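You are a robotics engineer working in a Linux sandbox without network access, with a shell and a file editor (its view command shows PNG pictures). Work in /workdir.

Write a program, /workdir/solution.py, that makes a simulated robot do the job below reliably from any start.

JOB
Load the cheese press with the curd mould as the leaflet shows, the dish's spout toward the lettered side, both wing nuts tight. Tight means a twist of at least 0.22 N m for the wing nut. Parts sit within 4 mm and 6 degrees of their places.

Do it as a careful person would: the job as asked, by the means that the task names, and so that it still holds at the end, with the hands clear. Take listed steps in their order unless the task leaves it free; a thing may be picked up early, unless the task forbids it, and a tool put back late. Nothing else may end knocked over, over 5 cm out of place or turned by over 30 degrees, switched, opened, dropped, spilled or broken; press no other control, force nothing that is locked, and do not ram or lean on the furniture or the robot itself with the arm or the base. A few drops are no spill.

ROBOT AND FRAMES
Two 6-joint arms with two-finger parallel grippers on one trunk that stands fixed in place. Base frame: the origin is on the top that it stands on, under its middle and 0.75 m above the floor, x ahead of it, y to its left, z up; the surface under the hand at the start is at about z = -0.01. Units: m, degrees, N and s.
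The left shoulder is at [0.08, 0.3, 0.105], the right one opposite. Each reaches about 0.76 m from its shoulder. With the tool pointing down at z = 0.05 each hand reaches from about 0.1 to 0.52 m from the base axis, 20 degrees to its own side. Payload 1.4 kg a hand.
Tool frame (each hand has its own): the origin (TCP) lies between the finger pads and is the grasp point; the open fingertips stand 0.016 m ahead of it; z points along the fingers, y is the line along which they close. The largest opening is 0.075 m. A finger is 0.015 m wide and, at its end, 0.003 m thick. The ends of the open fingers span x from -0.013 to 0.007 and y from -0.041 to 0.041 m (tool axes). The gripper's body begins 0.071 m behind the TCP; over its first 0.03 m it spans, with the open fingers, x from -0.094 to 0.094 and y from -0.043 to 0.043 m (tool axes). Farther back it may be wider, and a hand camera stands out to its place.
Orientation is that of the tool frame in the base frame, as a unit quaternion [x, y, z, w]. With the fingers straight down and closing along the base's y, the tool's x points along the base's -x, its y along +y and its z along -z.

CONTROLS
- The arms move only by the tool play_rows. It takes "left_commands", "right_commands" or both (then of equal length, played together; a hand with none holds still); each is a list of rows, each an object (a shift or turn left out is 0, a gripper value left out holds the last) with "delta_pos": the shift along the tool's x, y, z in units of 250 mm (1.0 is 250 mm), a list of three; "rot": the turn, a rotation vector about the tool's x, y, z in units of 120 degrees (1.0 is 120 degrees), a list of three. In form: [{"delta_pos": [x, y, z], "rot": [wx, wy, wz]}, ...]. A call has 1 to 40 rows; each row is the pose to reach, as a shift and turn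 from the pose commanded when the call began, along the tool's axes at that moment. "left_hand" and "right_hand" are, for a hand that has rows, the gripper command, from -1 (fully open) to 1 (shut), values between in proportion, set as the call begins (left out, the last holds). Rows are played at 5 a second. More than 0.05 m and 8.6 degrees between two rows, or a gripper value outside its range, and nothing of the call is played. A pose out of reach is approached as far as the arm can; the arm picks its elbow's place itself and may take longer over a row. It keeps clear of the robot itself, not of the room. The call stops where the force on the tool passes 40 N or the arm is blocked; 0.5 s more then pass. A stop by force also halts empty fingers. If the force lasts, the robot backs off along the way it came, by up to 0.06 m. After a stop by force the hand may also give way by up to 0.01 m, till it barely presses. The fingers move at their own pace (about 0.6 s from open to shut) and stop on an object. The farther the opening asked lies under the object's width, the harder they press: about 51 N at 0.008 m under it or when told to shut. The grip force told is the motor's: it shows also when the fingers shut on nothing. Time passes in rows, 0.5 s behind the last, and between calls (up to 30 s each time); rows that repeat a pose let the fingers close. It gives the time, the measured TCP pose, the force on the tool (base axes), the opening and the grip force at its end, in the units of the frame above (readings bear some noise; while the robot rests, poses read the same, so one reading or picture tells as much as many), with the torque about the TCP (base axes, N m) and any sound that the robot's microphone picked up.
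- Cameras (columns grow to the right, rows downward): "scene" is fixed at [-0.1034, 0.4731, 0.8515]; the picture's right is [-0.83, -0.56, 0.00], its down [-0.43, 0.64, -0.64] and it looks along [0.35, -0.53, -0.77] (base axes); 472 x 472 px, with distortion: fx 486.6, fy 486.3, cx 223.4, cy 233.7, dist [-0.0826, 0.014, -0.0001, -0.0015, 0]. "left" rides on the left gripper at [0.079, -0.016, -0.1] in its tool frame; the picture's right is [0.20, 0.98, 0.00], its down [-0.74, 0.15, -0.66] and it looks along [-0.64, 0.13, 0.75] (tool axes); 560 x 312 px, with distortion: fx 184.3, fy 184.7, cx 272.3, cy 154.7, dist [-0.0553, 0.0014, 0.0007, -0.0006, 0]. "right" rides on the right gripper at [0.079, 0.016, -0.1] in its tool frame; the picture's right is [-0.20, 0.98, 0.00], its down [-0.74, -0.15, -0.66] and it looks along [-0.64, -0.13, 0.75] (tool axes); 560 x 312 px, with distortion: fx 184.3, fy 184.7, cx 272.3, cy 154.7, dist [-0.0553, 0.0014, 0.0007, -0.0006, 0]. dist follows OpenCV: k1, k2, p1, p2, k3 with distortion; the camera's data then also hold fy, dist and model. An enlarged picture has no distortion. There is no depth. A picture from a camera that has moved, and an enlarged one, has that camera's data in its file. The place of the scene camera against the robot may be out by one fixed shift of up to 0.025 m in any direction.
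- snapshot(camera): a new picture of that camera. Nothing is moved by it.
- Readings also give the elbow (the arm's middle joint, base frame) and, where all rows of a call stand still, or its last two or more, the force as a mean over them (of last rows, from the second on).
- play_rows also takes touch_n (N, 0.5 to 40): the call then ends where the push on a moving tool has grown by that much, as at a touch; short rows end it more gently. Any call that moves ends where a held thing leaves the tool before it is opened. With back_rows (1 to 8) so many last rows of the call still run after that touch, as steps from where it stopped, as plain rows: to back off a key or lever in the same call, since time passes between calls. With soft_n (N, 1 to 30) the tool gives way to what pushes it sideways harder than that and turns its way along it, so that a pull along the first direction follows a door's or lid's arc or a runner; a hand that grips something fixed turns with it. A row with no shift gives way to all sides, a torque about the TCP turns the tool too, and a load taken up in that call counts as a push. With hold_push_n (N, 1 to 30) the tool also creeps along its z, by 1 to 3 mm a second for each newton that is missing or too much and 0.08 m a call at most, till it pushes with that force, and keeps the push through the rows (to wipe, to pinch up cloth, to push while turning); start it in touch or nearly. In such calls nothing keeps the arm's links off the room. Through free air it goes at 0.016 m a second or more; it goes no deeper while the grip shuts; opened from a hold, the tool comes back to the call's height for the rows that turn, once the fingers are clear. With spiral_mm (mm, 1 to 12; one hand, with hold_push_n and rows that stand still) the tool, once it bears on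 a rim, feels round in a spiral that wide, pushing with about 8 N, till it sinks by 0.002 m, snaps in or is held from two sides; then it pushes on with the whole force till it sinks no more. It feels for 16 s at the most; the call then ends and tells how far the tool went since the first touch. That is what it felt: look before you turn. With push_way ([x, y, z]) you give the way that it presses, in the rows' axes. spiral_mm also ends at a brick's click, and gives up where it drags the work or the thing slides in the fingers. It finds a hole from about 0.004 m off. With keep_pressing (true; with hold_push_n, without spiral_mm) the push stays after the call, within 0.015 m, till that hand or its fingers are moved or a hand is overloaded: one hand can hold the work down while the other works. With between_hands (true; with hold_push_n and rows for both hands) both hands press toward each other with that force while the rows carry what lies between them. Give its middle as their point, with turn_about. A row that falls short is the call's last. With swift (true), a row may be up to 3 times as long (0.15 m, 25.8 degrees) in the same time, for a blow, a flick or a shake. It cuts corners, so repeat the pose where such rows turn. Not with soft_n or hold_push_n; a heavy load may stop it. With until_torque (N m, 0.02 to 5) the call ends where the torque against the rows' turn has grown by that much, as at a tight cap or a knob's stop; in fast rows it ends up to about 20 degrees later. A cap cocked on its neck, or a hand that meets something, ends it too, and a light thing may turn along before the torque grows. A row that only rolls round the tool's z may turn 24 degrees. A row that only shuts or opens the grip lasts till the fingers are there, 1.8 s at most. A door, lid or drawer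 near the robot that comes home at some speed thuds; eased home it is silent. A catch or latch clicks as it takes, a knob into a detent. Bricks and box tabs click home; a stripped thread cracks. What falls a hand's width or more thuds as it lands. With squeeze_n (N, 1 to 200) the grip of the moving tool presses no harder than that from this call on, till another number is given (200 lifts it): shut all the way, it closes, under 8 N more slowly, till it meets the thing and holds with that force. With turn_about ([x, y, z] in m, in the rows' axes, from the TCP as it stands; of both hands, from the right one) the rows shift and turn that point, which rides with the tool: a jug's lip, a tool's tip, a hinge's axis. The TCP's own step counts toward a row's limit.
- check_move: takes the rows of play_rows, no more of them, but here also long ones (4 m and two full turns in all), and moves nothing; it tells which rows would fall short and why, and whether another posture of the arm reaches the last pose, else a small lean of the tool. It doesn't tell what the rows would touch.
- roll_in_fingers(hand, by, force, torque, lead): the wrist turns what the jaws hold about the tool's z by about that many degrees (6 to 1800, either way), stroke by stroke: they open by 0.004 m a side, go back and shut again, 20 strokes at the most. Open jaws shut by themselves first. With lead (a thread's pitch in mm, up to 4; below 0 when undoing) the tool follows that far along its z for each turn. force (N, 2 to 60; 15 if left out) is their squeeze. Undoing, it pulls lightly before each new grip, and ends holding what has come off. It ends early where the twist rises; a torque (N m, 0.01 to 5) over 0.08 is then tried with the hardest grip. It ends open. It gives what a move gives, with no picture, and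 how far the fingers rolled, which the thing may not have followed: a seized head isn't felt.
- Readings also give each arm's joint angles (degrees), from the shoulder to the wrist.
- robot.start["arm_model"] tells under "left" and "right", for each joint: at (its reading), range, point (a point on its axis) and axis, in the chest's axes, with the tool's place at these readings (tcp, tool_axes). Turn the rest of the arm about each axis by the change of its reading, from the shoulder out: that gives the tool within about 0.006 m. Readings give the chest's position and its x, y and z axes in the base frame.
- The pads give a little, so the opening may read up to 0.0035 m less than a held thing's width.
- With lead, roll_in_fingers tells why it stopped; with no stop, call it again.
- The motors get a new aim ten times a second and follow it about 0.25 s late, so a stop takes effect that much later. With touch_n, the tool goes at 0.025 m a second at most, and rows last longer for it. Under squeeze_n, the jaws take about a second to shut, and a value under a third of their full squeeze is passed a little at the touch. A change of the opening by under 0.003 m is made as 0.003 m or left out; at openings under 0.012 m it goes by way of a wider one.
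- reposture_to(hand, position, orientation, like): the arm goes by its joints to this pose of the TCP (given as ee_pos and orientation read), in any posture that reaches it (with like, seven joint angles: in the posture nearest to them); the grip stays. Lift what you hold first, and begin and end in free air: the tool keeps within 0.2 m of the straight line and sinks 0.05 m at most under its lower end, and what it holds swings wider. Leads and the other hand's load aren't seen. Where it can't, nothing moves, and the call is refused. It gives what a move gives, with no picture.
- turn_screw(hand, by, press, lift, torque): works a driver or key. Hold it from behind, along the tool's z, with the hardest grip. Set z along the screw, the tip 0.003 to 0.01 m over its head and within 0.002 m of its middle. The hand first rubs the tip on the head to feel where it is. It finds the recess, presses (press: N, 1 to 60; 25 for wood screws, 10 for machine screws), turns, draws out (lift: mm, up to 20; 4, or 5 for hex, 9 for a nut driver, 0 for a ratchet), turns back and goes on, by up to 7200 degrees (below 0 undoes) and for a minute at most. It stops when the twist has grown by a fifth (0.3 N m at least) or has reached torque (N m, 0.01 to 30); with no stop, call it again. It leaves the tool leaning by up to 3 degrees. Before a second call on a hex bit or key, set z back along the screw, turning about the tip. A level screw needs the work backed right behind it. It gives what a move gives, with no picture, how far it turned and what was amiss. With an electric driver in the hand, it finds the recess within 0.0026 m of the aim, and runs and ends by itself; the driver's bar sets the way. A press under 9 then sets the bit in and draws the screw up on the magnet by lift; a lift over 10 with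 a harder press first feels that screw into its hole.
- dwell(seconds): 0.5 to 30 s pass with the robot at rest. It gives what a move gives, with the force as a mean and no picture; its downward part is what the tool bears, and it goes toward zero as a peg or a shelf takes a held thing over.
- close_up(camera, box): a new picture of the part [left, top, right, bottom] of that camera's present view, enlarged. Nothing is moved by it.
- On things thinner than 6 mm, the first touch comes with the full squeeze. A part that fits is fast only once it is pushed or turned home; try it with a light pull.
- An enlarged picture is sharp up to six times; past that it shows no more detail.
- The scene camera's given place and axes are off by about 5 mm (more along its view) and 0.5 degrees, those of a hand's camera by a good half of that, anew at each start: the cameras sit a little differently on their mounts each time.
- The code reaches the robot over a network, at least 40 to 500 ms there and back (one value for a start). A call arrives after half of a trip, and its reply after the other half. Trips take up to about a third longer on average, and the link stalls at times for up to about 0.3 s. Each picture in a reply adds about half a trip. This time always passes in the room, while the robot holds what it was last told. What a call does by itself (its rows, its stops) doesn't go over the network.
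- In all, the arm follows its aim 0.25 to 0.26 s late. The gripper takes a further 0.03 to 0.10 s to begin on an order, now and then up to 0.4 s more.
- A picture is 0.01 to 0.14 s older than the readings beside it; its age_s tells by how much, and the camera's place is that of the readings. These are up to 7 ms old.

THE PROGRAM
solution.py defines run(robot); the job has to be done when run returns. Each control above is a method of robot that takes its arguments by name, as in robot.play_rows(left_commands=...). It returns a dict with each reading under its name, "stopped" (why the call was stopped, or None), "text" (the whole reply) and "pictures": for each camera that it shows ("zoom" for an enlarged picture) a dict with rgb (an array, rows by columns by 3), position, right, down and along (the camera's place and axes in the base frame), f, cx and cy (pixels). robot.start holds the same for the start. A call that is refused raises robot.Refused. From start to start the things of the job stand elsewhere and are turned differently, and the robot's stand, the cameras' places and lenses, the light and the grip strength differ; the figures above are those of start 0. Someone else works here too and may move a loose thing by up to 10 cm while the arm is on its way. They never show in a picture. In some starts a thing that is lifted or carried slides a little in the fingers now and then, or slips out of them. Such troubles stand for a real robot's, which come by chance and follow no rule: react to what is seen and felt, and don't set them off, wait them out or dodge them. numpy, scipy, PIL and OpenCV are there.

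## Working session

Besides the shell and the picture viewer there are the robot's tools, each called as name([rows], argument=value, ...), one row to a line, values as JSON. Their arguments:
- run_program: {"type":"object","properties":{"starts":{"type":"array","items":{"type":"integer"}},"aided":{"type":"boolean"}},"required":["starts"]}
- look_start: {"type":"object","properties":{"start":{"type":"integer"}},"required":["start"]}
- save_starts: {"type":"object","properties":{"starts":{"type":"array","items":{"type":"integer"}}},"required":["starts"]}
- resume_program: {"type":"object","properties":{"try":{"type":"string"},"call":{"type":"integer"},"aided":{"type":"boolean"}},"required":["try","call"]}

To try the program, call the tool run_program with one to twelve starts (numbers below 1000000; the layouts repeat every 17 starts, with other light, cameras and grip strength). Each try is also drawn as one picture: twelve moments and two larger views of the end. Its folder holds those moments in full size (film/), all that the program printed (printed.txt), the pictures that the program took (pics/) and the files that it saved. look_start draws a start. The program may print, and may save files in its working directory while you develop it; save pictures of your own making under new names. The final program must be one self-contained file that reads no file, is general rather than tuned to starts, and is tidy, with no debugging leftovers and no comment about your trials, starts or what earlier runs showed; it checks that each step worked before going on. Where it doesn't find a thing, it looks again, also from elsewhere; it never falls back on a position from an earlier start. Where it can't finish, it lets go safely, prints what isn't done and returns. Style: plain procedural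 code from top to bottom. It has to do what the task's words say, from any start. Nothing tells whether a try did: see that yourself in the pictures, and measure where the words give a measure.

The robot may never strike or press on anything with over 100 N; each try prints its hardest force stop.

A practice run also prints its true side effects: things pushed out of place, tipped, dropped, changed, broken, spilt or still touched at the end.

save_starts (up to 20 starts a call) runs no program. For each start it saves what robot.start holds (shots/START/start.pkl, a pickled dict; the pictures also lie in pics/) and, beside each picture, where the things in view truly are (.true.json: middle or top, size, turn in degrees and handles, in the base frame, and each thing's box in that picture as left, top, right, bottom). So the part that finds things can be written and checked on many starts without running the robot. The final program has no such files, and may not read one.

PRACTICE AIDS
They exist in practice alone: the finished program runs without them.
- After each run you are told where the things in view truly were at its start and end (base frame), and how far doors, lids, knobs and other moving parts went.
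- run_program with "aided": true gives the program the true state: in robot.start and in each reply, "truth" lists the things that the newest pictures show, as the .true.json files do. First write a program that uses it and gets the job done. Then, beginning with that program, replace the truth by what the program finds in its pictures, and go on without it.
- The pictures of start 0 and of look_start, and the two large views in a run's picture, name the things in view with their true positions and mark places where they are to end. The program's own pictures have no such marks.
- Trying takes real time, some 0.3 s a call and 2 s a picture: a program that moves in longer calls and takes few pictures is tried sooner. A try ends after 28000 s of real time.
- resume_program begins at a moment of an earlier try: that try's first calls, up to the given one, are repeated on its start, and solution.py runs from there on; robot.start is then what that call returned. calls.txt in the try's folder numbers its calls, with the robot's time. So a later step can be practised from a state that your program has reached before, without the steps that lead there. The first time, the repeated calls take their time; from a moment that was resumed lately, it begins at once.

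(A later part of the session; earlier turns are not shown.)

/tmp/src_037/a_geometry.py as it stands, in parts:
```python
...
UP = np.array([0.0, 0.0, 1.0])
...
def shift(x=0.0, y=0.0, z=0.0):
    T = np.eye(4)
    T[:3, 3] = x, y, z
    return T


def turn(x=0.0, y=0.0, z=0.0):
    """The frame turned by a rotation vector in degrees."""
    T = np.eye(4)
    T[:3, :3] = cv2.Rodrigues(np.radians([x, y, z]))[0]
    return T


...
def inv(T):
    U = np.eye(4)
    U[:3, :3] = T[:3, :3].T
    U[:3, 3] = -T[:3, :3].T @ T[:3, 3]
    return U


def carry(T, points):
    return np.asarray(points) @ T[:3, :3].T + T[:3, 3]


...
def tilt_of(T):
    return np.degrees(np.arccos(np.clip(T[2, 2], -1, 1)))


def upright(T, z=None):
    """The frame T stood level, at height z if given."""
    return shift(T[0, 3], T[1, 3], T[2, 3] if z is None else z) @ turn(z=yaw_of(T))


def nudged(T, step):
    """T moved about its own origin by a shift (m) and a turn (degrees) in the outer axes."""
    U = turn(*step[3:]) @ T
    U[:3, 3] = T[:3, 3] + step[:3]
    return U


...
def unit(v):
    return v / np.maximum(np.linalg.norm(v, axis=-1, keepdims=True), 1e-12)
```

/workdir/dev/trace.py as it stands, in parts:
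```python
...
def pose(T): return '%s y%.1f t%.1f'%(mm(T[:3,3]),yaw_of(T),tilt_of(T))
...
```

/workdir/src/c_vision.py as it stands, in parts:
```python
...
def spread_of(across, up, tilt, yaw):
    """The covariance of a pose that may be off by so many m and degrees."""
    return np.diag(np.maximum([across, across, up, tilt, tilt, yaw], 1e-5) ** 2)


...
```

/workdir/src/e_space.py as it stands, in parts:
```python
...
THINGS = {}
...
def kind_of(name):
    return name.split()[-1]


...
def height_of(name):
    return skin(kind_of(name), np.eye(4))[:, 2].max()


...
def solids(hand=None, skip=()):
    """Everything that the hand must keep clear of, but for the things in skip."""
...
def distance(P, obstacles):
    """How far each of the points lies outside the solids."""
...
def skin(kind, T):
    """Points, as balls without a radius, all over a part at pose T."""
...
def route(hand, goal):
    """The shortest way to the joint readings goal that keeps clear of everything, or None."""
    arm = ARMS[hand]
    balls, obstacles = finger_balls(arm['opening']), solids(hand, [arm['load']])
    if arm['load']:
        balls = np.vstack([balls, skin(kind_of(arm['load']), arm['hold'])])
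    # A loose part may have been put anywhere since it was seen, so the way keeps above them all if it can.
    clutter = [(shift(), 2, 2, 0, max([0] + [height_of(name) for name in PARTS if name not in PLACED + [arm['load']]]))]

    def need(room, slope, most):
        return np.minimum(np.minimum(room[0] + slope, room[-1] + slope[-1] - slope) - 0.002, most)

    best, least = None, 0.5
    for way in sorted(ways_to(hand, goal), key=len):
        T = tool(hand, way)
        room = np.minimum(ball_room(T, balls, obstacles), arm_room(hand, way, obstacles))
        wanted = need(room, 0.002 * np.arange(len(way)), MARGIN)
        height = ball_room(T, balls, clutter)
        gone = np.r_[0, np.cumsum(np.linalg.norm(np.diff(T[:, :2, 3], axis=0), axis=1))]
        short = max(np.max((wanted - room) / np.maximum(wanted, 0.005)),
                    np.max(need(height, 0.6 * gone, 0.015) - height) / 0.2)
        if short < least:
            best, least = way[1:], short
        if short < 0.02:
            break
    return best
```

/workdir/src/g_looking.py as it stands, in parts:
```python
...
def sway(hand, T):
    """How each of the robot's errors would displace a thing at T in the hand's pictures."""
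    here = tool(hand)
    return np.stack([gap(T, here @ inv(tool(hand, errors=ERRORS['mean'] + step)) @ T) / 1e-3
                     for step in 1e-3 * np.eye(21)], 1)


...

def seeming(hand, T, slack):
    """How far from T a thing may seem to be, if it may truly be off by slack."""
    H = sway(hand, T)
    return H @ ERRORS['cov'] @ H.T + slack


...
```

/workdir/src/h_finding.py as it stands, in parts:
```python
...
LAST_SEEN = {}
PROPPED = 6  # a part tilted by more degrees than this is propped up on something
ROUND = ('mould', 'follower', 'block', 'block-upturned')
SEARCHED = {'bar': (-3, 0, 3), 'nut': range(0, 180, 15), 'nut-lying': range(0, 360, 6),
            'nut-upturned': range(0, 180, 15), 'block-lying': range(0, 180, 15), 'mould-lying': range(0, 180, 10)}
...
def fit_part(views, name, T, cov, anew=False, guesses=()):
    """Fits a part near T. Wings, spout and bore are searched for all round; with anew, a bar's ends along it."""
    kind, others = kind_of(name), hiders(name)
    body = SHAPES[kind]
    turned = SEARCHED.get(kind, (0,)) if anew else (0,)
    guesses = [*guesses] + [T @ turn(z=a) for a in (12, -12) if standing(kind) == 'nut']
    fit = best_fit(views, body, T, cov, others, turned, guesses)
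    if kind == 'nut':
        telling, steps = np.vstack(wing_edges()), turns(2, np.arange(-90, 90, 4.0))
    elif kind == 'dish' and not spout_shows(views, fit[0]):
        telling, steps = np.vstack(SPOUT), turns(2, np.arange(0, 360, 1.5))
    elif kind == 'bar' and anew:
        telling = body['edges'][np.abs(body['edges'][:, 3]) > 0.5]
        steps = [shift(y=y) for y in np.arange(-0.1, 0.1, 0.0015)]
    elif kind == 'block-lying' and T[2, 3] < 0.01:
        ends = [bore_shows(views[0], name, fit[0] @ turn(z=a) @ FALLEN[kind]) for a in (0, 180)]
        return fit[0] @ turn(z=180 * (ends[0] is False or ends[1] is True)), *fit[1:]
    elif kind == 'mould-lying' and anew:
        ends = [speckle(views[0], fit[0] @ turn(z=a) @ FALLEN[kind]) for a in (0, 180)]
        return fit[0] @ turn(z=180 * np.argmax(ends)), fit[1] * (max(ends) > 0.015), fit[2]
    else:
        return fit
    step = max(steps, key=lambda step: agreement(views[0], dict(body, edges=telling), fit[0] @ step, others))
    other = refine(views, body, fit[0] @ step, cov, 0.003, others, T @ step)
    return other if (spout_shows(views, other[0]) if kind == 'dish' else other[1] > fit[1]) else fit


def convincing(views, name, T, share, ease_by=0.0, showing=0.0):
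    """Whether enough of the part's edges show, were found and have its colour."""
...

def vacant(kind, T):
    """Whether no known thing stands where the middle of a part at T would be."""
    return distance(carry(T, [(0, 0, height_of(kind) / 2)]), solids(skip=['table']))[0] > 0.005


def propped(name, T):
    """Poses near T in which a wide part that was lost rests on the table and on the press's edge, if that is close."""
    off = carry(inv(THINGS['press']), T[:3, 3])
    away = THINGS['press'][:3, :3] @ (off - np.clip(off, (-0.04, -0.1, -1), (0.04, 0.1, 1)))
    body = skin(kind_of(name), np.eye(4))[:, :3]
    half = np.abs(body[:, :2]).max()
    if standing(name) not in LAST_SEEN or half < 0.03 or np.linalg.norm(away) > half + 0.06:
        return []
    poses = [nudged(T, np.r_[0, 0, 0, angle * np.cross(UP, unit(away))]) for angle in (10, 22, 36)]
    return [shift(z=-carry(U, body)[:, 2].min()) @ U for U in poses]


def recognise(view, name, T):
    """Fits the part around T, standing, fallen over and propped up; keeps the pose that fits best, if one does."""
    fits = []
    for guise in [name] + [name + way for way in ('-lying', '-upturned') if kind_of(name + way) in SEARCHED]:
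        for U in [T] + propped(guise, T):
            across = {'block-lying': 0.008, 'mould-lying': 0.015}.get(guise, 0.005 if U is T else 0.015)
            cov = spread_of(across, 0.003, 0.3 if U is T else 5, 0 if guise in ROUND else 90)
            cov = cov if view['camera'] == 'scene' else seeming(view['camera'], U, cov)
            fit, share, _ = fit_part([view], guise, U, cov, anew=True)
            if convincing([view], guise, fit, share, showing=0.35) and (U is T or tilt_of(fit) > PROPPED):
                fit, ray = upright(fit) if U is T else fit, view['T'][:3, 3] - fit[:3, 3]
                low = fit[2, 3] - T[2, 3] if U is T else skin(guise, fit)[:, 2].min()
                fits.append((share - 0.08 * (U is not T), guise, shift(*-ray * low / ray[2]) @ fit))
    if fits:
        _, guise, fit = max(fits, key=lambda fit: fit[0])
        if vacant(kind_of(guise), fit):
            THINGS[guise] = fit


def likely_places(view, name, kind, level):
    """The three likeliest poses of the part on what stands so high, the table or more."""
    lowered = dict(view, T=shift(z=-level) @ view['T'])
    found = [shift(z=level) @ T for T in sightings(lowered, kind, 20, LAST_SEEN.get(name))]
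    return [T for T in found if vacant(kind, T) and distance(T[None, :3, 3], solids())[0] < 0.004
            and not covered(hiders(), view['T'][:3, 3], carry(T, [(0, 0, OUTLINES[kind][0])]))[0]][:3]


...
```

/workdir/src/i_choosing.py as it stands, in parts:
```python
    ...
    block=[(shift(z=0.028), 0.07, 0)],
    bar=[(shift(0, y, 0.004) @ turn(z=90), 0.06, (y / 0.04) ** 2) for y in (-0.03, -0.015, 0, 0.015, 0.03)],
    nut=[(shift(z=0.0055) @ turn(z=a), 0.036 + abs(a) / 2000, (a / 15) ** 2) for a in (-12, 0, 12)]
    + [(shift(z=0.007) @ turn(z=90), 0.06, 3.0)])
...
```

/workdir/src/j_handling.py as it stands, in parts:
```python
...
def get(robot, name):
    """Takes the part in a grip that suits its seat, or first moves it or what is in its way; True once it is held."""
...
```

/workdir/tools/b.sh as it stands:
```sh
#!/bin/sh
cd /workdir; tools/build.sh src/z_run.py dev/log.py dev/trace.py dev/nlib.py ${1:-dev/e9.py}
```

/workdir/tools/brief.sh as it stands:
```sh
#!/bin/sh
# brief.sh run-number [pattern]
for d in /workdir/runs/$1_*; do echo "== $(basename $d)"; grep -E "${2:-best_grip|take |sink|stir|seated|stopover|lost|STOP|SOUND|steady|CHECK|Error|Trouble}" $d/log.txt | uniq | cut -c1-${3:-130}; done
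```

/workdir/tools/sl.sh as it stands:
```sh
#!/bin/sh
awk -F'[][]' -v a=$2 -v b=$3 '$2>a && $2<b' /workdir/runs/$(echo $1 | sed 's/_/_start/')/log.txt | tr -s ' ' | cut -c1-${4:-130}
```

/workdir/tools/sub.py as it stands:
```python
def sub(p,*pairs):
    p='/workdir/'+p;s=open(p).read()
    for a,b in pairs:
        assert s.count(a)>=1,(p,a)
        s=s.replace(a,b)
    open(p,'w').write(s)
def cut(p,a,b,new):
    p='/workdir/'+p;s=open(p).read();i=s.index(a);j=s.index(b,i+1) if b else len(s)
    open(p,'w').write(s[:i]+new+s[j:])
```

```bash
cd /workdir && python3 - <<'E'
import sys;sys.path.insert(0,'tools')
from sub import *
cut('src/h_finding.py',"def vacant","def likely_places",'''def vacant(kind, T):
    """Whether no known thing stands where the middle of a part at T would be."""
    skip = ['table'] + ['press'] * int(tilt_of(T) > PROPPED)
    return distance(carry(T, [(0, 0, height_of(kind) / 2)]), solids(skip=skip))[0] > 0.005


def level_fits(view, name, T):
    """The part's fit around T on what is level there, if it is convincing: its share of edges, name and pose."""
    across = {'block-lying': 0.008, 'mould-lying': 0.015}.get(name, 0.005)
    cov = seeming(view['camera'], T, spread_of(across, 0.003, 0.3, 0 if name in ROUND else 90))
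    fit, share, _ = fit_part([view], name, T, cov, anew=True)
    return [(share, name, upright(fit, T[2, 3]))] if convincing([view], name, fit, share, showing=0.35) else []


def propped_fits(view, name, T):
    """Likewise for a wide part that rests on the table and on the press's edge, if that is close."""
    off = carry(inv(THINGS['press']), T[:3, 3])
    away = THINGS['press'][:3, :3] @ (off - np.clip(off, (-0.04, -0.1, -1), (0.04, 0.1, 1)))
    half, fits = np.abs(skin(kind_of(name), np.eye(4))[:, :2]).max(), []
    for angle in (10, 22, 36) if half > 0.03 and np.linalg.norm(away) < half + 0.06 else ():
        U = nudged(T, np.r_[0, 0, 0, angle * np.cross(UP, unit(away))])
        U = shift(z=-skin(name, U)[:, 2].min()) @ U
        cov = seeming(view['camera'], U, spread_of(0.015, 0.003, 5, 0 if name in ROUND else 90))
        fit, share, _ = fit_part([view], name, U, cov, anew=True)
        if tilt_of(fit) > PROPPED and convincing([view], name, fit, share - 0.08, showing=0.35):
            ray = view['T'][:3, 3] - fit[:3, 3]
            fits.append((share - 0.08, name, shift(*-ray / ray[2] * skin(name, fit)[:, 2].min()) @ fit))
    return fits


def recognise(view, name, T):
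    """Fits the part around T in each way that it may lie; keeps the pose that fits best, if one does."""
    lost, fits = name in LAST_SEEN, []
    for guise in [name] + [name + way for way in ('-lying', '-upturned') if kind_of(name + way) in SEARCHED]:
        if lost or guise != 'mould-lying':
            fits += level_fits(view, guise, T) + (propped_fits(view, guise, T) if lost else [])
    if fits:
        _, guise, fit = max(fits, key=lambda fit: fit[0])
        if vacant(kind_of(guise), fit):
            THINGS[guise] = fit


''')
sub('src/h_finding.py',("fit[1] * (max(ends) > 0.015), fit[2]","fit[1] * (max(ends) > 0.015 + 2 * min(ends)), fit[2]"))
sub('src/g_looking.py',('''def seeming(hand, T, slack):
    """How far from T a thing may seem to be, if it may truly be off by slack."""
    H = sway(hand, T)
''','''def seeming(camera, T, slack):
    """How far from T a thing may seem to be, if it may truly be off by slack."""
    if camera == 'scene':
        return slack
    H = sway(camera, T)
'''))
sub('src/e_space.py',("""        if short < least:
""","""        short = min(short, 0.4 + 0.002 * short + 25 * (min(room[0], room[-1], 0.008) - min(room.min(), 0.008)))
        if short < least:
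"""))
sub('src/i_choosing.py',("""for y in (-0.03, -0.015, 0, 0.015, 0.03)],""","""for y in (-0.03, -0.015, 0, 0.015, 0.03)]
    + [(shift(0, y, 0.004) @ turn(z=90), 0.06, 6.0) for y in (-0.06, 0.06)],"""))
E
tools/build.sh; python3 tools/lint.py; awk 'length>120' src/*.py; cat dev/e9.py; cat src/k_screwing.py
```

```text
unused run
lines 2330 long []
['        print(f\'Stopped, because {trouble}. Not done: {", ".join(undone)}.\')']
tr('bring',lambda r,robot,n,*a:checkpoint(n))
tr('tighten',lambda r,robot:'ALL DONE')
_run=run
def run(robot):
    try: _run(robot);snapshot(robot,'scene')
    except Exception: log(traceback.format_exc())
    save()


# ---------------------------------------------------------------- the wing nuts

PITCH = 0.00125
BITE = 0.0016  # how far a nut drops over its rod's end before the thread takes
RUN_DOWN = 360 * (ROD_TOP - BITE - BAR_TOP) / PITCH  # degrees from there to the level bar
TURNED = {}  # how many degrees each nut has gone since
CLEAR_OF_WINGS = 0.06
ASKEW = 32  # degrees by which the wings may stand off the jaws' faces while these grip the hub
# Twists in N m as read, with the wrist's friction of up to 0.15 in them.
SNUG, TIGHT, AMPLE = 0.25, 0.40, 0.50


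def start_thread(robot, name):
    """Sets the held nut on its rod and turns it till a pull doesn't take it off."""
    hand = holder(name)
    arm, TURNED[name] = ARMS[hand], 0.0
    for radius in (0.002, 0.004, 0.005, 0.006):
        found = strain(hand, name, seat_of(name) @ turns(2, ANY_TURN) @ inv(arm['hold']), arm['release'], 0.004)
        _, half, middle = min((worst - half / 10, half, middle) for half in (30, 40, 50)
                              for worst, middle in zip(over_swing(found, half), ANY_TURN))
        seat = line_up(robot, hand, middle + half, 0.005, press_too=False)
        # A rod's end that is met lower than it seemed to be lies farther along the line of sight.
        sight = seat[:3, 3] - (tool(hand) @ arm['mount'])[:3, 3]
        seat = shift(*sight / sight[2] * min(lower(robot, hand, seat, -0.005) + 0.002, 0)) @ seat
        stir(robot, hand, seat, radius)
        pressed = upright(seat, pose_of(name)[2, 3] - 0.005)
        swing = [pressed @ turn(z=-angle) for angle in range(0, 2 * half + 1, 5)]
        drive(robot, hand, [angles(hand, holding_at(hand, T)) for T in swing], free=False)
        down = lifted(hand, swing[-1])
        if lower(robot, hand, swing[-1], down + 0.011) < down + 0.004:
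            lower(robot, hand, upright(pose_of(name)), 0)
            return let_go(robot, hand)
        glide(robot, hand, holding_at(hand, shift(z=0.03) @ swing[-1]))
    raise Trouble(f'the {name} does not take on its thread')


def on_rod(robot, hand, name, press_too=False):
    """Finds how the nut sits on its rod; False if it doesn't show there."""
    views = [look_at(robot, hand, name, 0.012)]
    if press_too:
        sight_press(robot, hand, views)
    for slack, anew in ((spread_of(0.0002, 0.0005, 0.3, 90), False), (spread_of(0.0005, 0.002, 0.3, 90), True)):
        height = np.clip(THINGS[name][2, 3], ROD_TOP - 0.015, ROD_TOP)
        THINGS[name] = shift(*seat_of(name)[:2, 3], height) @ turn(z=yaw_of(THINGS[name]))
        if observe(hand, name, slack, views, anew):
            return True
    return not press_too and on_rod(robot, hand, name, True)


def best_stroke(name, short):
    """The hand that turns the nut most easily, its tool's lean, and the middle and half width of its strokes.

    A short stroke begins square to two flats of the hub, best to those where the fingers come next to the wings.
    """
    leans, middles, choices = np.arange(-35, 36, 5.0), yaw_of(THINGS[name]) + ANY_TURN, []
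    tools = shift(*seat_of(name)[:2, 3], THINGS[name][2, 3] + 0.006) @ turns(2, middles)[:, None] @ leaning(leans)
    for hand in HANDS:
        found = strain(hand, name, tools, CLEAR_OF_WINGS, 0.003, ['bar', 'press']) + (leans / 25) ** 2
        for half in (10, 20) if short else (40, 50, 60):
            poor = [{160: 0, 30: 1.5}.get((a + half) % 180, np.inf) if short else 0 for a in ANY_TURN]
            total = over_swing(found, half) - half / 5 + np.c_[poor]
            m, n = np.unravel_index(np.argmin(total), total.shape)
            choices.append((total[m, n], hand, leans[n], middles[m], half))
    return min(choices)[1:]


def over_nut(name, stroke, angle, rise=0.0):
    """Joint readings with the jaws at the nut's hub or so high above, at that angle of the stroke."""
    hand, lean, middle, _ = stroke
    foot = THINGS[name][:3, 3]
    return leaned(hand, shift(*foot + (0.006 + rise) * UP) @ turn(z=middle + angle) @ leaning(lean), foot, 2.0)


def reach_nut(robot, name, short=False):
    """Takes the better hand over the nut and gives its stroke; None if the nut doesn't show on its rod."""
    bearings_taken(robot, best_stroke(name, short)[0])
    stroke = best_stroke(name, short)
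    hand, half = stroke[0], stroke[3]
    jaws(robot, hand, CLEAR_OF_WINGS)
    for angle in (0, min(half, 30), -min(half, 30)):
        travel(robot, hand, over_nut(name, stroke, angle, 0.035))
        if on_rod(robot, hand, name, True):
            return stroke
    return None


def twist(hand):
    return NOW[hand + '_wrist_torque'][2]


def leave_nut(robot, hand, name):
    jaws(robot, hand, CLEAR_OF_WINGS)
    on_rod(robot, hand, name)
    glide(robot, hand, shift(z=0.04) @ tool(hand))


def screw_down(robot, name, stroke, most):
    """Turns the nut by its hub, stroke by stroke, by so many degrees; True if it came to resist before that."""
    hand, lean, middle, half = stroke

    def swung():
        return wrap(yaw_of(tool(hand) @ inv(leaning(lean))) - middle)

    def wings():
        return yaw_of(THINGS[name]) - middle

    def swing(to, rise=0.0):
        steps = np.linspace(swung(), to, int(abs(to - swung()) / 7.2) + 2)[1:]
        return [over_nut(name, stroke, angle, rise) for angle in steps]

    turned, snug, rise = 0.0, False, 0.03
    for _ in range(int(most / 50) + 5):
        were = wings()
        trailing = (were - half + ASKEW) % 180
        first = half if trailing < 195 - 2 * half else half + trailing - 180
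        drive(robot, hand, swing(first, rise), 1.45, wait=3, **jaws_at(hand, CLEAR_OF_WINGS))
        if rise:
            glide(robot, hand, tool(hand, over_nut(name, stroke, first)), 0.25)
        seen, rise = on_rod(robot, hand, name), 0.0
        slip = wrap(2 * (wings() - were)) / 2
        turned -= slip
        if not seen or turned > most - 10:
            break
        if abs(slip) > 15:
            continue
        settle(robot, hand, tool(hand, over_nut(name, stroke, first)), 0.0025, tries=2)
        before, askew = swung(), wrap(2 * (wings() - swung())) / 2
        path = swing(max(-half, first - most + turned), -0.001)
        snug = not drive(robot, hand, path, 1.45, False, 5, until_torque=0.35, **jaws_at(hand, 0)) or twist(hand) > SNUG
        # The shutting jaws square the nut to the nearest flats of its eight-sided hub.
        gone = before - swung() + (askew - np.copysign(22.5, askew)) * (ARMS[hand]['opening'] < 0.02)
        turned += gone
        THINGS[name] = THINGS[name] @ shift(z=-PITCH * gone / 360) @ turn(z=-gone)
        if snug or turned > most - 10:
            break
    TURNED[name] += turned
    leave_nut(robot, hand, name)
    return snug


def pair_nuts():
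    """Gives each nut the rod that it is more easily brought to."""
    one, other = PARTS[5:]
    totals = []
    for _ in range(2):
        totals.append(sum(min(best_grip(name, seat_of(name), ANY_TURN, True)[0], 9) for name in (one, other)))
        THINGS[one], THINGS[other] = THINGS[other], THINGS[one]
    if totals[1] < totals[0]:
        THINGS[one], THINGS[other] = THINGS[other], THINGS[one]


def run_down(robot, name):
    """Turns the first nut down to the level bar's top, the second till it is snug; False if it isn't on its rod."""
    goal, balks = RUN_DOWN + (900 if name == PARTS[-1] else -150), 0
    for _ in range(8):
        stroke, before = reach_nut(robot, name), TURNED.setdefault(name, 0.0)
        if stroke is None:
            forget(name)
            return False
        snug = screw_down(robot, name, stroke, goal - before)
        balks = balks + 1 if snug and TURNED[name] < before + 45 else 0
        if TURNED[name] > goal - 30 or snug and TURNED[name] > RUN_DOWN - 300 or balks == 3:
            return True
    raise Trouble(f'the {name} does not run down its thread')


def nip(robot, name):
    """Turns the nut on in short steps till it is amply tight or the stroke ends; gives the greatest twist."""
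    for _ in range(3):
        were = yaw_of(THINGS[name])
        stroke = reach_nut(robot, name, short=True)
        slip = wrap(2 * (yaw_of(THINGS[name]) - were)) / 2
        if stroke and abs(slip) < 7:
            break
    else:
        raise Trouble(f'the {name} does not show on its rod')
    hand, half, most = stroke[0], stroke[3], 0.0
    drive(robot, hand, [over_nut(name, stroke, slip + half, 0.03)])
    glide(robot, hand, tool(hand, over_nut(name, stroke, slip + half)), 0.25)
    on_rod(robot, hand, name)
    settle(robot, hand, tool(hand, over_nut(name, stroke, slip + half)), 0.002, tries=2)
    jaws(robot, hand, 0)
    for angle in range(half - 4, -half - 1, -4):
        drive(robot, hand, [over_nut(name, stroke, slip + angle, -0.001)], free=False)
        most = max(most, twist(hand))
        if most > AMPLE:
            break
    leave_nut(robot, hand, name)
    return most


def tighten(robot):
    """Tightens the nuts by turns, since each loads or eases the other, till three in a row were tight."""
    firm, why = 0, 'the nuts do not get tight'
    for name in PARTS[5:] * 8:
        try:
            most = nip(robot, name)
            stroke = most < SNUG and reach_nut(robot, name)
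            if stroke:
                screw_down(robot, name, stroke, 540)
        except (Trouble, robot.Refused) as trouble:
            most, why = 0.0, trouble
        firm = firm + 1 if most > TIGHT else 0
        if firm == 3:
            break
    else:
        raise Trouble(why)
    for name in PARTS[5:]:
        if THINGS[name][2, 3] > ROD_TOP - BITE - 0.002 and TURNED[name] < RUN_DOWN / 2:
            raise Trouble(f'the {name} is stuck above the bar')
```

```bash
cd /workdir && python3 - <<'E'
import sys;sys.path.insert(0,'tools')
from sub import *
sub('src/e_space.py',("""        short = min(short, 0.4 + 0.002 * short + 25 * (min(room[0], room[-1], 0.008) - min(room.min(), 0.008)))
""","""        if room[0] < 0.008:  # out of a tight spot, a way that gets no tighter has to do
            short = min(short, 0.4 + 0.002 * short + 25 * (room[0] - room.min()))
"""))
E
tools/b.sh
```

```text
(no output)
```

run_program(starts=[69,67,73,74,75,76,77,78,79,80,81,82], aided=true)

```text
start 69: the program ran to its end; ended at 1057 s after 510 calls; force stops 0; side effects: none; picture: runs/046_start69/film.png
truly, at the start (base frame, m): whey dish middle [0.192, 0.458, 0.009], turned 132.0 degrees; curd mould middle [0.208, 0.275, 0.039], turned 108.0 degrees; follower plate middle [0.412, 0.059, 0.013], turned 13.0 degrees; pressure block middle [0.138, -0.126, 0.024], turned -136.0 degrees; press bar middle [0.431, -0.197, 0.008], turned 6.0 degrees; wing nut middle [0.443, 0.232, 0.011], turned -82.0 degrees; wing nut middle [0.606, -0.011, 0.011], turned -149.0 degrees; cheese press leaflet middle [0.653, 0.266, 0.132], turned -97.0 degrees
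truly, at the end (base frame, m): whey dish middle [0.314, 0.251, 0.037], turned -94.0 degrees; curd mould middle [0.329, 0.251, 0.07], turned 11.0 degrees; follower plate middle [0.33, 0.251, 0.098], turned 28.0 degrees; pressure block middle [0.33, 0.251, 0.117], turned -50.0 degrees; press bar middle [0.431, -0.197, 0.008], turned 6.0 degrees; wing nut middle [0.443, 0.232, 0.011], turned -82.0 degrees; wing nut middle [0.606, -0.011, 0.011], turned -149.0 degrees
Stopped, because the right arm was stopped. Not done: placing the bar, placing the first nut, placing the second nut, tightening the nuts.

start 67: the program ran to its end; ended at 1824 s after 685 calls; force stops 0; side effects: none; picture: runs/046_start67/film.png
truly, at the start (base frame, m): whey dish middle [0.235, 0.25, 0.007], turned 158.0 degrees; curd mould middle [0.464, 0.056, 0.037], turned 36.0 degrees; follower plate middle [0.442, -0.161, 0.011], turned 12.0 degrees; pressure block middle [0.135, 0.031, 0.022], turned 27.0 degrees; press bar middle [0.249, -0.243, 0.006], turned 167.0 degrees; wing nut middle [0.211, -0.008, 0.009], turned -73.0 degrees; cheese press leaflet middle [0.662, 0.053, 0.13], turned -87.0 degrees
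truly, at the end (base frame, m): whey dish middle [0.288, 0.033, 0.035], turned -88.0 degrees; curd mould middle [0.303, 0.033, 0.068], turned 8.0 degrees; follower plate middle [0.303, 0.032, 0.096], turned 34.0 degrees; pressure block middle [0.304, 0.032, 0.115], turned 29.0 degrees; press bar middle [0.301, 0.034, 0.149], turned -88.0 degrees; wing nut middle [0.305, -0.061, 0.17], turned -67.0 degrees; wing nut middle [0.3, 0.128, 0.169], turned -44.0 degrees

start 73: the program ran to its end; ended at 1468 s after 588 calls; force stops 1, the hardest at 40 N; side effects: none; picture: runs/046_start73/film.png
truly, at the start (base frame, m): whey dish middle [0.176, 0.524, 0.005], turned 10.0 degrees; curd mould middle [0.41, 0.303, 0.035], turned 160.0 degrees; follower plate middle [0.041, 0.109, 0.009], turned 34.0 degrees; pressure block middle [0.203, 0.071, 0.02], turned -91.0 degrees; press bar middle [0.337, -0.072, 0.004], turned 55.0 degrees; wing nut middle [0.145, 0.236, 0.006], turned -63.0 degrees; wing nut middle [0.348, 0.134, 0.006], turned 21.0 degrees; cheese press leaflet middle [0.611, 0.364, 0.127], turned -90.0 degrees
truly, at the end (base frame, m): whey dish middle [0.264, 0.31, 0.033], turned -97.0 degrees; curd mould middle [0.279, 0.308, 0.066], turned -130.0 degrees; follower plate middle [0.279, 0.308, 0.094], turned 37.0 degrees; pressure block middle [0.278, 0.308, 0.113], turned -28.0 degrees; press bar middle [0.279, 0.308, 0.146], turned -97.0 degrees; wing nut middle [0.267, 0.214, 0.167], turned 171.0 degrees; wing nut middle [0.29, 0.403, 0.167], turned 150.0 degrees

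start 74: the program ran to its end; ended at 1807 s after 618 calls; force stops 0; side effects: none; picture: runs/046_start74/film.png
truly, at the start (base frame, m): whey dish middle [0.147, -0.069, 0.007], turned -71.0 degrees; curd mould middle [0.38, 0.159, 0.037], turned 143.0 degrees; follower plate middle [0.306, -0.33, 0.011], turned -6.0 degrees; pressure block middle [0.411, -0.24, 0.022], turned -104.0 degrees; press bar middle [0.115, -0.509, 0.006], turned 43.0 degrees; wing nut middle [0.429, -0.129, 0.009], turned -135.0 degrees; wing nut middle [0.155, -0.194, 0.009], turned -38.0 degrees; cheese press leaflet middle [0.643, -0.129, 0.13], turned -103.0 degrees
truly, at the end (base frame, m): whey dish middle [0.286, -0.108, 0.035], turned -94.0 degrees; curd mould middle [0.3, -0.109, 0.068], turned 130.0 degrees; follower plate middle [0.301, -0.11, 0.096], turned 40.0 degrees; pressure block middle [0.301, -0.111, 0.115], turned -89.0 degrees; press bar middle [0.301, -0.109, 0.149], turned -94.0 degrees; wing nut middle [0.295, -0.205, 0.17], turned 46.0 degrees; wing nut middle [0.309, -0.016, 0.17], turned 157.0 degrees

start 75: the program ran to its end; ended at 1798 s after 625 calls; force stops 1, the hardest at 40 N; side effects: none; picture: runs/046_start75/film.png
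truly, at the start (base frame, m): whey dish middle [0.169, 0.162, 0.003], turned 117.0 degrees; curd mould middle [0.147, -0.024, 0.033], turned -171.0 degrees; follower plate middle [0.427, -0.233, 0.007], turned 83.0 degrees; pressure block middle [0.141, -0.406, 0.018], turned 8.0 degrees; press bar middle [0.517, -0.414, 0.002], turned 166.0 degrees; wing nut middle [0.174, -0.18, 0.005], turned -103.0 degrees; cheese press leaflet middle [0.629, -0.056, 0.126], turned -85.0 degrees
truly, at the end (base frame, m): whey dish middle [0.294, -0.096, 0.031], turned -84.0 degrees; curd mould middle [0.309, -0.094, 0.064], turned -160.0 degrees; pressure block middle [0.308, -0.093, 0.111], turned 144.0 degrees; press bar middle [0.308, -0.094, 0.145], turned -87.0 degrees; wing nut middle [0.313, -0.188, 0.166], turned 143.0 degrees; wing nut middle [0.304, 0.001, 0.166], turned 56.0 degrees

start 76: the program ran to its end; ended at 1885 s after 624 calls; force stops 0; side effects: none; picture: runs/046_start76/film.png
truly, at the start (base frame, m): whey dish middle [0.238, 0.382, 0.007], turned 161.0 degrees; curd mould middle [0.437, 0.265, 0.037], turned -158.0 degrees; follower plate middle [0.23, -0.205, 0.011], turned -38.0 degrees; pressure block middle [0.217, -0.102, 0.022], turned -134.0 degrees; press bar middle [0.425, -0.319, 0.006], turned 77.0 degrees; wing nut middle [0.19, -0.002, 0.008], turned -180.0 degrees; wing nut middle [0.303, -0.308, 0.008], turned -160.0 degrees; cheese press leaflet middle [0.661, 0.024, 0.129], turned -96.0 degrees
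truly, at the end (base frame, m): whey dish middle [0.288, 0.079, 0.035], turned -92.0 degrees; curd mould middle [0.303, 0.08, 0.068], turned 166.0 degrees; follower plate middle [0.302, 0.079, 0.095], turned -100.0 degrees; pressure block middle [0.302, 0.079, 0.114], turned -85.0 degrees; press bar middle [0.301, 0.079, 0.148], turned 88.0 degrees; wing nut middle [0.304, 0.174, 0.169], turned -56.0 degrees; wing nut middle [0.299, -0.016, 0.169], turned 59.0 degrees

start 77: the program ran to its end; ended at 1879 s after 591 calls; force stops 0; side effects: none; picture: runs/046_start77/film.png
truly, at the start (base frame, m): whey dish middle [0.268, 0.385, 0.007], turned -104.0 degrees; curd mould middle [0.404, 0.231, 0.037], turned -8.0 degrees; follower plate middle [0.158, 0.162, 0.011], turned -61.0 degrees; pressure block middle [0.452, -0.141, 0.022], turned -19.0 degrees; press bar middle [0.398, -0.293, 0.006], turned -138.0 degrees; wing nut middle [0.32, -0.112, 0.008], turned 109.0 degrees; wing nut middle [0.137, -0.003, 0.008], turned 156.0 degrees; cheese press leaflet middle [0.602, 0.217, 0.129], turned -76.0 degrees
truly, at the end (base frame, m): whey dish middle [0.281, 0.112, 0.035], turned -84.0 degrees; curd mould middle [0.296, 0.113, 0.068], turned -112.0 degrees; follower plate middle [0.295, 0.114, 0.096], turned 61.0 degrees; pressure block middle [0.294, 0.114, 0.115], turned -42.0 degrees; press bar middle [0.294, 0.114, 0.149], turned -84.0 degrees; wing nut middle [0.285, 0.208, 0.169], turned -69.0 degrees; wing nut middle [0.305, 0.019, 0.169], turned -118.0 degrees

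start 78: the program ran to its end; ended at 1772 s after 629 calls; force stops 0; side effects: none; picture: runs/046_start78/film.png
truly, at the start (base frame, m): whey dish middle [0.211, 0.182, 0.003], turned 31.0 degrees; curd mould middle [0.435, 0.044, 0.033], turned 29.0 degrees; follower plate middle [0.094, -0.158, 0.007], turned -70.0 degrees; pressure block middle [0.201, -0.037, 0.018], turned -2.0 degrees; press bar middle [0.329, -0.345, 0.002], turned -83.0 degrees; wing nut middle [0.158, -0.314, 0.005], turned 110.0 degrees; wing nut middle [0.479, -0.12, 0.005], turned 137.0 degrees; cheese press leaflet middle [0.661, -0.038, 0.126], turned -98.0 degrees
truly, at the end (base frame, m): whey dish middle [0.285, -0.043, 0.031], turned -94.0 degrees; curd mould middle [0.298, -0.043, 0.064], turned 4.0 degrees; follower plate middle [0.298, -0.043, 0.092], turned 48.0 degrees; pressure block middle [0.299, -0.043, 0.111], turned 2.0 degrees; press bar middle [0.298, -0.044, 0.145], turned 86.0 degrees; wing nut middle [0.305, 0.051, 0.165], turned 74.0 degrees; wing nut middle [0.293, -0.139, 0.166], turned 48.0 degrees

start 79: the program ran to its end; ended at 1728 s after 656 calls; force stops 0; side effects: none; picture: runs/046_start79/film.png
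truly, at the start (base frame, m): whey dish middle [0.296, 0.28, 0.0], turned -126.0 degrees; curd mould middle [0.151, 0.051, 0.03], turned 113.0 degrees; follower plate middle [0.13, -0.117, 0.004], turned -88.0 degrees; pressure block middle [0.332, -0.166, 0.015], turned 48.0 degrees; press bar middle [0.465, -0.113, -0.001], turned 62.0 degrees; wing nut middle [0.208, -0.378, 0.002], turned -30.0 degrees; wing nut middle [0.265, -0.231, 0.002], turned 80.0 degrees; cheese press leaflet middle [0.662, 0.064, 0.123], turned -92.0 degrees
truly, at the end (base frame, m): whey dish middle [0.289, 0.023, 0.028], turned -89.0 degrees; curd mould middle [0.305, 0.023, 0.061], turned 140.0 degrees; follower plate middle [0.304, 0.024, 0.089], turned 124.0 degrees; pressure block middle [0.304, 0.024, 0.108], turned 129.0 degrees; press bar middle [0.302, 0.025, 0.142], turned 90.0 degrees; wing nut middle [0.303, -0.071, 0.163], turned -44.0 degrees; wing nut middle [0.304, 0.119, 0.163], turned -178.0 degrees

start 80: the program ran to its end; ended at 2258 s after 879 calls; force stops 0; side effects: none; picture: runs/046_start80/film.png
truly, at the start (base frame, m): whey dish middle [0.257, 0.326, 0.005], turned -132.0 degrees; curd mould middle [0.432, 0.342, 0.035], turned -54.0 degrees; follower plate middle [0.221, -0.193, 0.009], turned 62.0 degrees; pressure block middle [0.469, -0.024, 0.02], turned -56.0 degrees; press bar middle [0.263, -0.34, 0.004], turned 14.0 degrees; wing nut middle [0.383, -0.253, 0.006], turned 179.0 degrees; cheese press leaflet middle [0.641, 0.103, 0.127], turned -94.0 degrees
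truly, at the end (base frame, m): whey dish middle [0.28, 0.054, 0.033], turned -91.0 degrees; curd mould middle [0.296, 0.055, 0.066], turned -109.0 degrees; follower plate middle [0.296, 0.056, 0.094], turned 142.0 degrees; pressure block middle [0.296, 0.056, 0.113], turned -45.0 degrees; press bar middle [0.295, 0.054, 0.147], turned 89.0 degrees; wing nut middle [0.296, 0.15, 0.167], turned -68.0 degrees; wing nut middle [0.294, -0.04, 0.167], turned 37.0 degrees

start 81: the program ran to its end; ended at 1813 s after 673 calls; force stops 0; side effects: none; picture: runs/046_start81/film.png
truly, at the start (base frame, m): whey dish middle [0.331, 0.332, 0.003], turned -107.0 degrees; curd mould middle [0.161, 0.111, 0.033], turned -86.0 degrees; follower plate middle [0.465, 0.102, 0.007], turned 107.0 degrees; pressure block middle [0.43, -0.315, 0.018], turned -12.0 degrees; press bar middle [0.421, -0.119, 0.002], turned 95.0 degrees; wing nut middle [0.064, -0.147, 0.005], turned -165.0 degrees; wing nut middle [0.321, -0.222, 0.005], turned 47.0 degrees; cheese press leaflet middle [0.659, 0.11, 0.126], turned -89.0 degrees
truly, at the end (base frame, m): whey dish middle [0.294, 0.036, 0.031], turned -88.0 degrees; curd mould middle [0.308, 0.038, 0.064], turned -56.0 degrees; follower plate middle [0.307, 0.037, 0.092], turned 130.0 degrees; pressure block middle [0.307, 0.037, 0.111], turned 90.0 degrees; press bar middle [0.308, 0.038, 0.145], turned 91.0 degrees; wing nut middle [0.306, 0.132, 0.165], turned 81.0 degrees; wing nut middle [0.311, -0.058, 0.166], turned -132.0 degrees

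start 82: the program ran to its end; ended at 1022 s after 563 calls; force stops 0; side effects: none; picture: runs/046_start82/film.png
truly, at the start (base frame, m): whey dish middle [0.407, 0.375, 0.005], turned 44.0 degrees; curd mould middle [0.403, 0.202, 0.035], turned 90.0 degrees; follower plate middle [0.416, -0.012, 0.009], turned 60.0 degrees; pressure block middle [0.032, -0.123, 0.02], turned 11.0 degrees; press bar middle [0.255, -0.346, 0.004], turned -4.0 degrees; wing nut middle [0.193, -0.18, 0.007], turned -123.0 degrees; wing nut middle [0.392, -0.185, 0.007], turned 37.0 degrees; cheese press leaflet middle [0.624, -0.076, 0.128], turned -87.0 degrees
truly, at the end (base frame, m): whey dish middle [0.289, 0.013, 0.033], turned -91.0 degrees; curd mould middle [0.303, 0.014, 0.066], turned 51.0 degrees; follower plate middle [0.302, 0.015, 0.094], turned -71.0 degrees; pressure block middle [0.032, -0.123, 0.02], turned 11.0 degrees; press bar middle [0.255, -0.346, 0.004], turned -4.0 degrees; wing nut middle [0.193, -0.18, 0.007], turned -123.0 degrees; wing nut middle [0.392, -0.185, 0.007], turned 37.0 degrees
Stopped, because the follower is nowhere to be seen. Not done: placing the follower, placing the block, placing the bar, placing the first nut, placing the second nut, tightening the nuts.
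```

```bash
cd /workdir && tools/brief.sh 046 "TROUBLE|STOP .*(limit|left the|blocked)|ALL DONE|Error|take .* False|SOUND" 120 | tr -s ' '
```

```text
== 046_start67
[ 58.2] take dish False
[ 73.2] take dish False
[ 79.7] take dish False
[ 94.5] take dish False
[ 491.3] take mould False
[1811.8] tighten ALL DONE
== 046_start69
[ 377.3] note STOP stopped in row 9 (left hand): the held thing left the tool; the commanded pose is now the measured
[ 379.0] TROUBLE the dish has slipped out
[ 766.1] take bar False
[ 880.4] take bar False
[ 902.1] take bar False
[ 924.3] take bar False
[ 937.6] take bar False
[ 959.1] take bar False
[ 972.8] take bar False
[ 986.7] take bar False
[1000.9] take bar False
[1014.6] take bar False
[1030.2] TROUBLE the right arm was stopped
[1042.2] TROUBLE the right arm was stopped
== 046_start73
[ 594.9] note STOP stopped in row 8 (left hand): the force on the tool passed its limit at 40 N (the readings are from
[1456.6] tighten ALL DONE
== 046_start74
[ 232.8] take mould False
[1792.3] tighten ALL DONE
== 046_start75
[1440.7] note STOP stopped in row 1 (right hand): the force on the tool passed its limit at 40 N (the readings are fro
[1783.2] tighten ALL DONE
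== 046_start76
[1872.4] tighten ALL DONE
== 046_start77
[1863.9] tighten ALL DONE
== 046_start78
[1757.3] tighten ALL DONE
== 046_start79
[ 369.0] TROUBLE the follower has slipped
[ 651.2] take bar False
[ 655.6] take bar False
[1716.0] tighten ALL DONE
== 046_start80
[ 812.7] take first nut False
[ 852.3] take first nut False
[ 864.7] take first nut False
[ 905.0] TROUBLE the left arm was held up
[1037.3] TROUBLE the first nut cannot be got at
[1090.1] TROUBLE the first nut is out of reach
[2245.4] tighten ALL DONE
== 046_start81
[ 194.0] note STOP stopped in row 6 (left hand): the held thing left the tool; the commanded pose is now the measured 
[ 195.7] TROUBLE the mould has slipped out
[1797.2] tighten ALL DONE
== 046_start82
[ 115.9] take dish False
[ 411.8] TROUBLE the follower is out of reach
[1012.8] TROUBLE the follower is nowhere to be seen
```

```bash
cd /workdir && tools/sl.sh 046_69 735 925 140 | grep -v "recognise .*\[\]\|share 0.[012]" | head -70; tools/sl.sh 046_69 1014 1045 200 | tail -8
```

```text
[ 741.9] travel left q[-130. 11. 68. 81. 90. 0.] miss [-3.4 3. -1.6 0.6 -0.3 -0.2]
[ 741.9] permitted right False
[ 741.9] best_grip bar 1242.8 left b-20 o60
[ 741.9] stopover bar 9.3 [150. 60. 0.] y60.0 t0.0
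[ 741.9] best_grip bar 5.3 right b0 o60
[ 751.7] jaws right 0.060 -> 0.0600 0N call 349
[ 751.7] permitted right True
[ 766.1] travel right q[120. -15. 118. 77. 90. 17.] miss [ 0.6 -0. -1.5 0.2 -0.5 0.1]
[ 766.1] observe bar False [-327.1 -466.5 0. ] y17.0 t0.0
[ 766.1] observe bar False [-327.1 -466.5 0. ] y17.0 t0.0
[ 766.1] forget bar
[ 766.1] take bar False
[ 766.1] fit_part #193 bar share 0.81 step [ 20.2 -99. 1.5 0. 0. 0.6]
[ 766.1] fit_part #194 bar share 0.81 step [ 11.8 -64.8 0.3 0. -0. 3.6]
[ 766.1] fit_part #195 bar share 0.80 step [ 5.8 -29.2 0.2 0. -0. 3.6]
[ 771.3] jaws right 0.075 -> 0.0750 0N call 358
[ 772.5] jaws right 0.075 -> 0.0750 0N call 359
[ 774.4] travel right q[135. -22. 118. 75. 95. 29.] miss [-1.6 -1.2 2.3 0.1 0.9 0.4]
[ 774.4] fit_part #197 bar share 0.80 step [ 20.2 -99. 1.5 0. 0. 0.6]
[ 774.4] fit_part #198 bar share 0.81 step [ 11.8 -66.1 -0. 0. -0. 3.6]
[ 774.4] fit_part #199 bar share 0.80 step [ 9.3 -35.2 -1.3 -0. -0. 3.6]
[ 774.4] fit_part #201 bar share 0.44 step [-39.8 -47.1 46.6 1.6 9.3 1.7]
[ 774.4] fit_part #202 bar share 0.37 step [-23.3 77. 43. 12.3 7.5 0.8]
[ 774.4] fit_part #203 bar share 0.36 step [-7.6 -3.5 19.2 1.7 -2.1 3.6]
[ 781.2] jaws right 0.075 -> 0.0750 0N call 369
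[ 789.1] travel right q[163. -19. 115. 84. 90. -47.] miss [ 3.1 -2.5 -0.5 -0.4 -0.3 -0.5]
[ 789.1] fit_part #205 bar share 0.58 step [-14.8 54.2 0.4 -0. 0. 0.7]
[ 789.1] fit_part #206 bar share 0.80 step [ 11.9 -64.3 -0.3 0. -0. 3.6]
[ 789.1] fit_part #207 bar share 0.81 step [ 5.9 -28.7 -0.5 -0. -0. 3.6]
[ 795.9] jaws right 0.075 -> 0.0750 0N call 379
[ 797.4] jaws left 0.075 -> 0.0750 0N call 380
[ 817.8] travel right q[-85. -6. 85. 82. 90. 0.] miss [-3.4 -1.9 -2.5 -0.2 0.8 -0.5]
[ 828.5] travel left q[ 19. -23. 125. 79. 72. 89.] miss [ 0.1 0.8 -0.3 0.2 -0.1 -0.3]
[ 828.5] fit_part #213 bar share 0.32 step [-2.8 0.1 0.5 0. -0. -1. ]
[ 828.5] fit_part #214 bar share 0.30 step [-2.9 -1.4 1.5 -0.1 -0. -1.1]
[ 828.5] fit_part #215 bar share 0.35 step [-2.3 1.5 -1.5 -0. -0. -1. ]
[ 835.5] jaws right 0.075 -> 0.0750 0N call 394
[ 846.0] travel left q[-130. 11. 68. 81. 90. 0.] miss [-0.6 -0.9 -0.2 0.2 -0.2 0.4]
[ 853.0] travel right q[ -8. -14. 131. 81. 54. 61.] miss [ 0.9 -0.9 0.6 0.1 -0.9 0.1]
[ 853.0] fit_part #221 bar share 0.70 step [-2.4 0.9 -1.2 -0. -0. 1.2]
[ 853.0] recognise scene bar [('bar', '[ -23.4 -202.1 0. ] y13.2 t0.0')]
[ 853.0] best_grip bar 1662.1 left b-20 o60
[ 853.0] stopover bar 9.4 [150. 60. 0.] y60.0 t0.0
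[ 853.0] best_grip bar 5.3 right b0 o60
[ 864.5] jaws right 0.060 -> 0.0600 0N call 400
[ 864.5] permitted right True
[ 880.4] travel right q[120. -15. 118. 77. 90. 17.] miss [-1.4 -0.7 0.3 0.1 0.1 0.6]
[ 880.4] observe bar False [-327.2 -468.9 0. ] y16.9 t0.0
[ 880.4] observe bar False [-327.2 -468.9 0. ] y16.9 t0.0
[ 880.4] forget bar
[ 880.4] take bar False
[ 880.4] fit_part #225 bar share 0.70 step [ 0.6 0.2 -0.1 0. 0. 1.2]
[ 880.4] fit_part #226 bar share 0.70 step [-2.2 0.2 -0.4 -0. -0. 1.2]
[ 880.4] fit_part #227 bar share 0.64 step [-1.8 -0.5 0.4 -0. -0. 1.2]
[ 885.7] jaws right 0.075 -> 0.0750 0N call 409
[ 886.9] jaws right 0.075 -> 0.0750 0N call 410
[ 888.8] travel right q[135. -22. 118. 76. 95. 30.] miss [-2.7 0.2 1.5 -0.4 0.6 0.2]
[ 888.8] fit_part #229 bar share 0.70 step [-2.5 1.3 -1. -0. -0. 1.2]
[ 888.8] recognise scene bar [('bar', '[ -23.5 -201.7 0. ] y13.2 t0.0')]
[ 888.8] best_grip bar 1611.3 left b-20 o60
[ 888.8] stopover bar 9.3 [150. 60. 0.] y60.0 t0.0
[ 888.8] best_grip bar 5.2 right b0 o60
[ 900.1] jaws right 0.060 -> 0.0600 0N call 414
[ 900.1] permitted right True
[ 902.1] travel right q[120. -15. 118. 77. 90. 17.] miss [ 0.6 -2.6 -0.7 -1. -0.5 -0.6]
[ 902.1] observe bar False [-327.4 -468.5 0. ] y16.9 t0.0
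[ 902.1] observe bar False [-327.4 -468.5 0. ] y16.9 t0.0
[ 902.1] forget bar
[ 902.1] take bar False
[ 902.1] fit_part #233 bar share 0.70 step [-1.3 -0.8 0.7 0. -0. 1.2]
[1030.2] best_grip bar 1322.9 left b-30 o60
[1030.2] stopover bar 10.2 [150. 60. 0.] y60.0 t0.0
[1030.2] best_grip bar 6.1 right b10 o60
[1039.4] jaws right 0.060 -> 0.0600 0N call 486
[1039.4] permitted right True
[1041.4] steady out of reach
[1042.2] TROUBLE the right arm was stopped
[1042.2] TROUBLE the right arm was stopped
```

```bash
cd /workdir && tools/sl.sh 046_82 355 412 150 | head -64
```

```text
[ 364.9] settle right off 1.8 [ 1.1 -1.1 -1.1 -0.4 -0.1 -0.1]
[ 364.9] fit_part #88,89 follower share 0.48 step [-0.1 0.4 -1. 0.8 2.7 0.2]
[ 364.9] check_hold True part [ 0.5 -0.9 112. ] y-128.3 t2.6
[ 364.9] fit_press #90,88,89 press share 0.50 step [ 0.6 0.2 -1. 0.4 -0. -0.2]
[ 364.9] sight_press True [ 0.4 -0.1 -0.3 0.5 0.7 -0.6]
[ 364.9] fit_part #88,89 mould share 0.75 step [-0.2 0.1 0.6 -0. -0.1 0. ]
[ 364.9] observe mould True [-1.7 0.6 30.6] y-38.5 t0.4
[ 371.2] ease right miss [-0.6 0.6 0.4 -0.1 -0. 0.2] F[ 0. 1. -0.]
[ 376.0] ease right miss [-0.8 0.8 2.8 0.1 -0.1 0.3] F[2. 1. 0.]
[ 376.0] sink True lifted 15.8 of 26
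[ 377.3] glide right True miss [ 0.2 0.1 1.9 0.2 -0.1 -0. ] F[1. 1. 2.]
[ 382.1] ease right miss [-0.3 0.4 5.1 0.5 -0.2 0.1] F[0. 2. 0.]
[ 386.9] ease right miss [-0.6 0.6 8.9 1. -0.4 0.1] F[2. 0. 0.]
[ 388.3] jaws right 0.038 -> 0.0378 0N call 181
[ 390.2] glide right True miss [ 0.4 0.5 -1.5 -0.1 0.1 0.1] F[ 0. -3. -3.]
[ 390.2] fit_press #92,91 press share 0.49 step [-0.8 0.9 0.5 -0.1 -0. 0.3]
[ 390.2] sight_press True [ 0.3 -0.1 -0.1 0.4 0.7 -0.4]
[ 390.2] fit_part #91 follower share 0.52 step [-2.8 0.8 0.2 0.1 -0.2 0. ]
[ 390.2] observe follower True [-3.3 1.8 84.7] y-128.3 t0.2
[ 390.2] shows_seated follower False [('follower plate', [0.302, 0.015, 0.094], -71.0)]
[ 401.6] travel right q[50. 28. 58. 84. 90. 5.] miss [ 1.2 -0.8 0.9 -0.1 0.4 0. ]
[ 401.6] fit_press #94,93 press share 0.46 step [-0.1 -2.6 -1.1 -0.1 0.6 -0.3]
[ 401.6] sight_press True [ 0.7 -0.6 -0.1 0.4 1.1 -0.4]
[ 401.6] fit_part #93 follower share 0.52 step [ 0.7 1.2 0.4 -0. 0.3 -0. ]
[ 401.6] observe follower True [-2.6 2.9 84.9] y-128.3 t0.3
[ 401.6] shows_seated follower False [('follower plate', [0.302, 0.015, 0.094], -71.0)]
[ 411.8] travel right q[ 27. 7. 85. 80. 60. 105.] miss [ 1.9 0.2 -4.7 -0.6 -0.2 0.1]
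[ 411.8] fit_press #96,95 press share 0.51 step [-1.5 -0.3 -3.2 -0.2 0.2 -0.1]
[ 411.8] sight_press True [ 0.8 -0.3 -1. 0.7 1. -0.3]
[ 411.8] fit_part #95 follower share 0.61 step [-0.7 -1. -0.3 0.1 -0.1 0. ]
[ 411.8] observe follower True [-3.2 1.9 84.3] y-128.3 t0.1
[ 411.8] shows_seated follower False [('follower plate', [0.302, 0.015, 0.094], -71.0)]
[ 411.8] best_grip follower 41.9 right b30 o38
[ 411.8] stopover follower 42.8 [ 270. -240. 0.] y50.0 t0.0
[ 411.8] forget follower
[ 411.8] TROUBLE the follower is out of reach
[ 411.8] fit_part #98 follower share 0.10 step [-3.6 -1.4 -0.3 -0. -0. 0. ]
[ 411.8] recognise scene follower []
[ 411.8] fit_part #99 follower share 0.32 step [ 2.2 -3.1 1.2 -0. -0. -0. ]
[ 411.8] fit_part #99 follower share 0.35 step [ 0.6 -2.8 0. 1.6 0.2 -0. ]
[ 411.8] fit_part #99 follower share 0.25 step [ 0.2 -2.6 0.1 -0.6 1.5 0. ]
[ 411.8] fit_part #99 follower share 0.25 step [-10.6 27.9 -0.9 2.2 -0.2 -0. ]
[ 411.8] recognise scene follower []
[ 411.8] fit_part #100 follower share 0.07 step [ 2.5 -4.2 1.6 0. 0. 0. ]
[ 411.8] fit_part #100 follower share 0.11 step [ 9.8 31.9 -0.7 0. 3.9 0. ]
[ 411.8] fit_part #100 follower share 0.08 step [ 2.8 33.5 -1. -0.2 1. -0. ]
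[ 411.8] fit_part #100 follower share 0.13 step [-12.6 19.3 -0.6 1.1 1.2 0. ]
[ 411.8] recognise scene follower []
```

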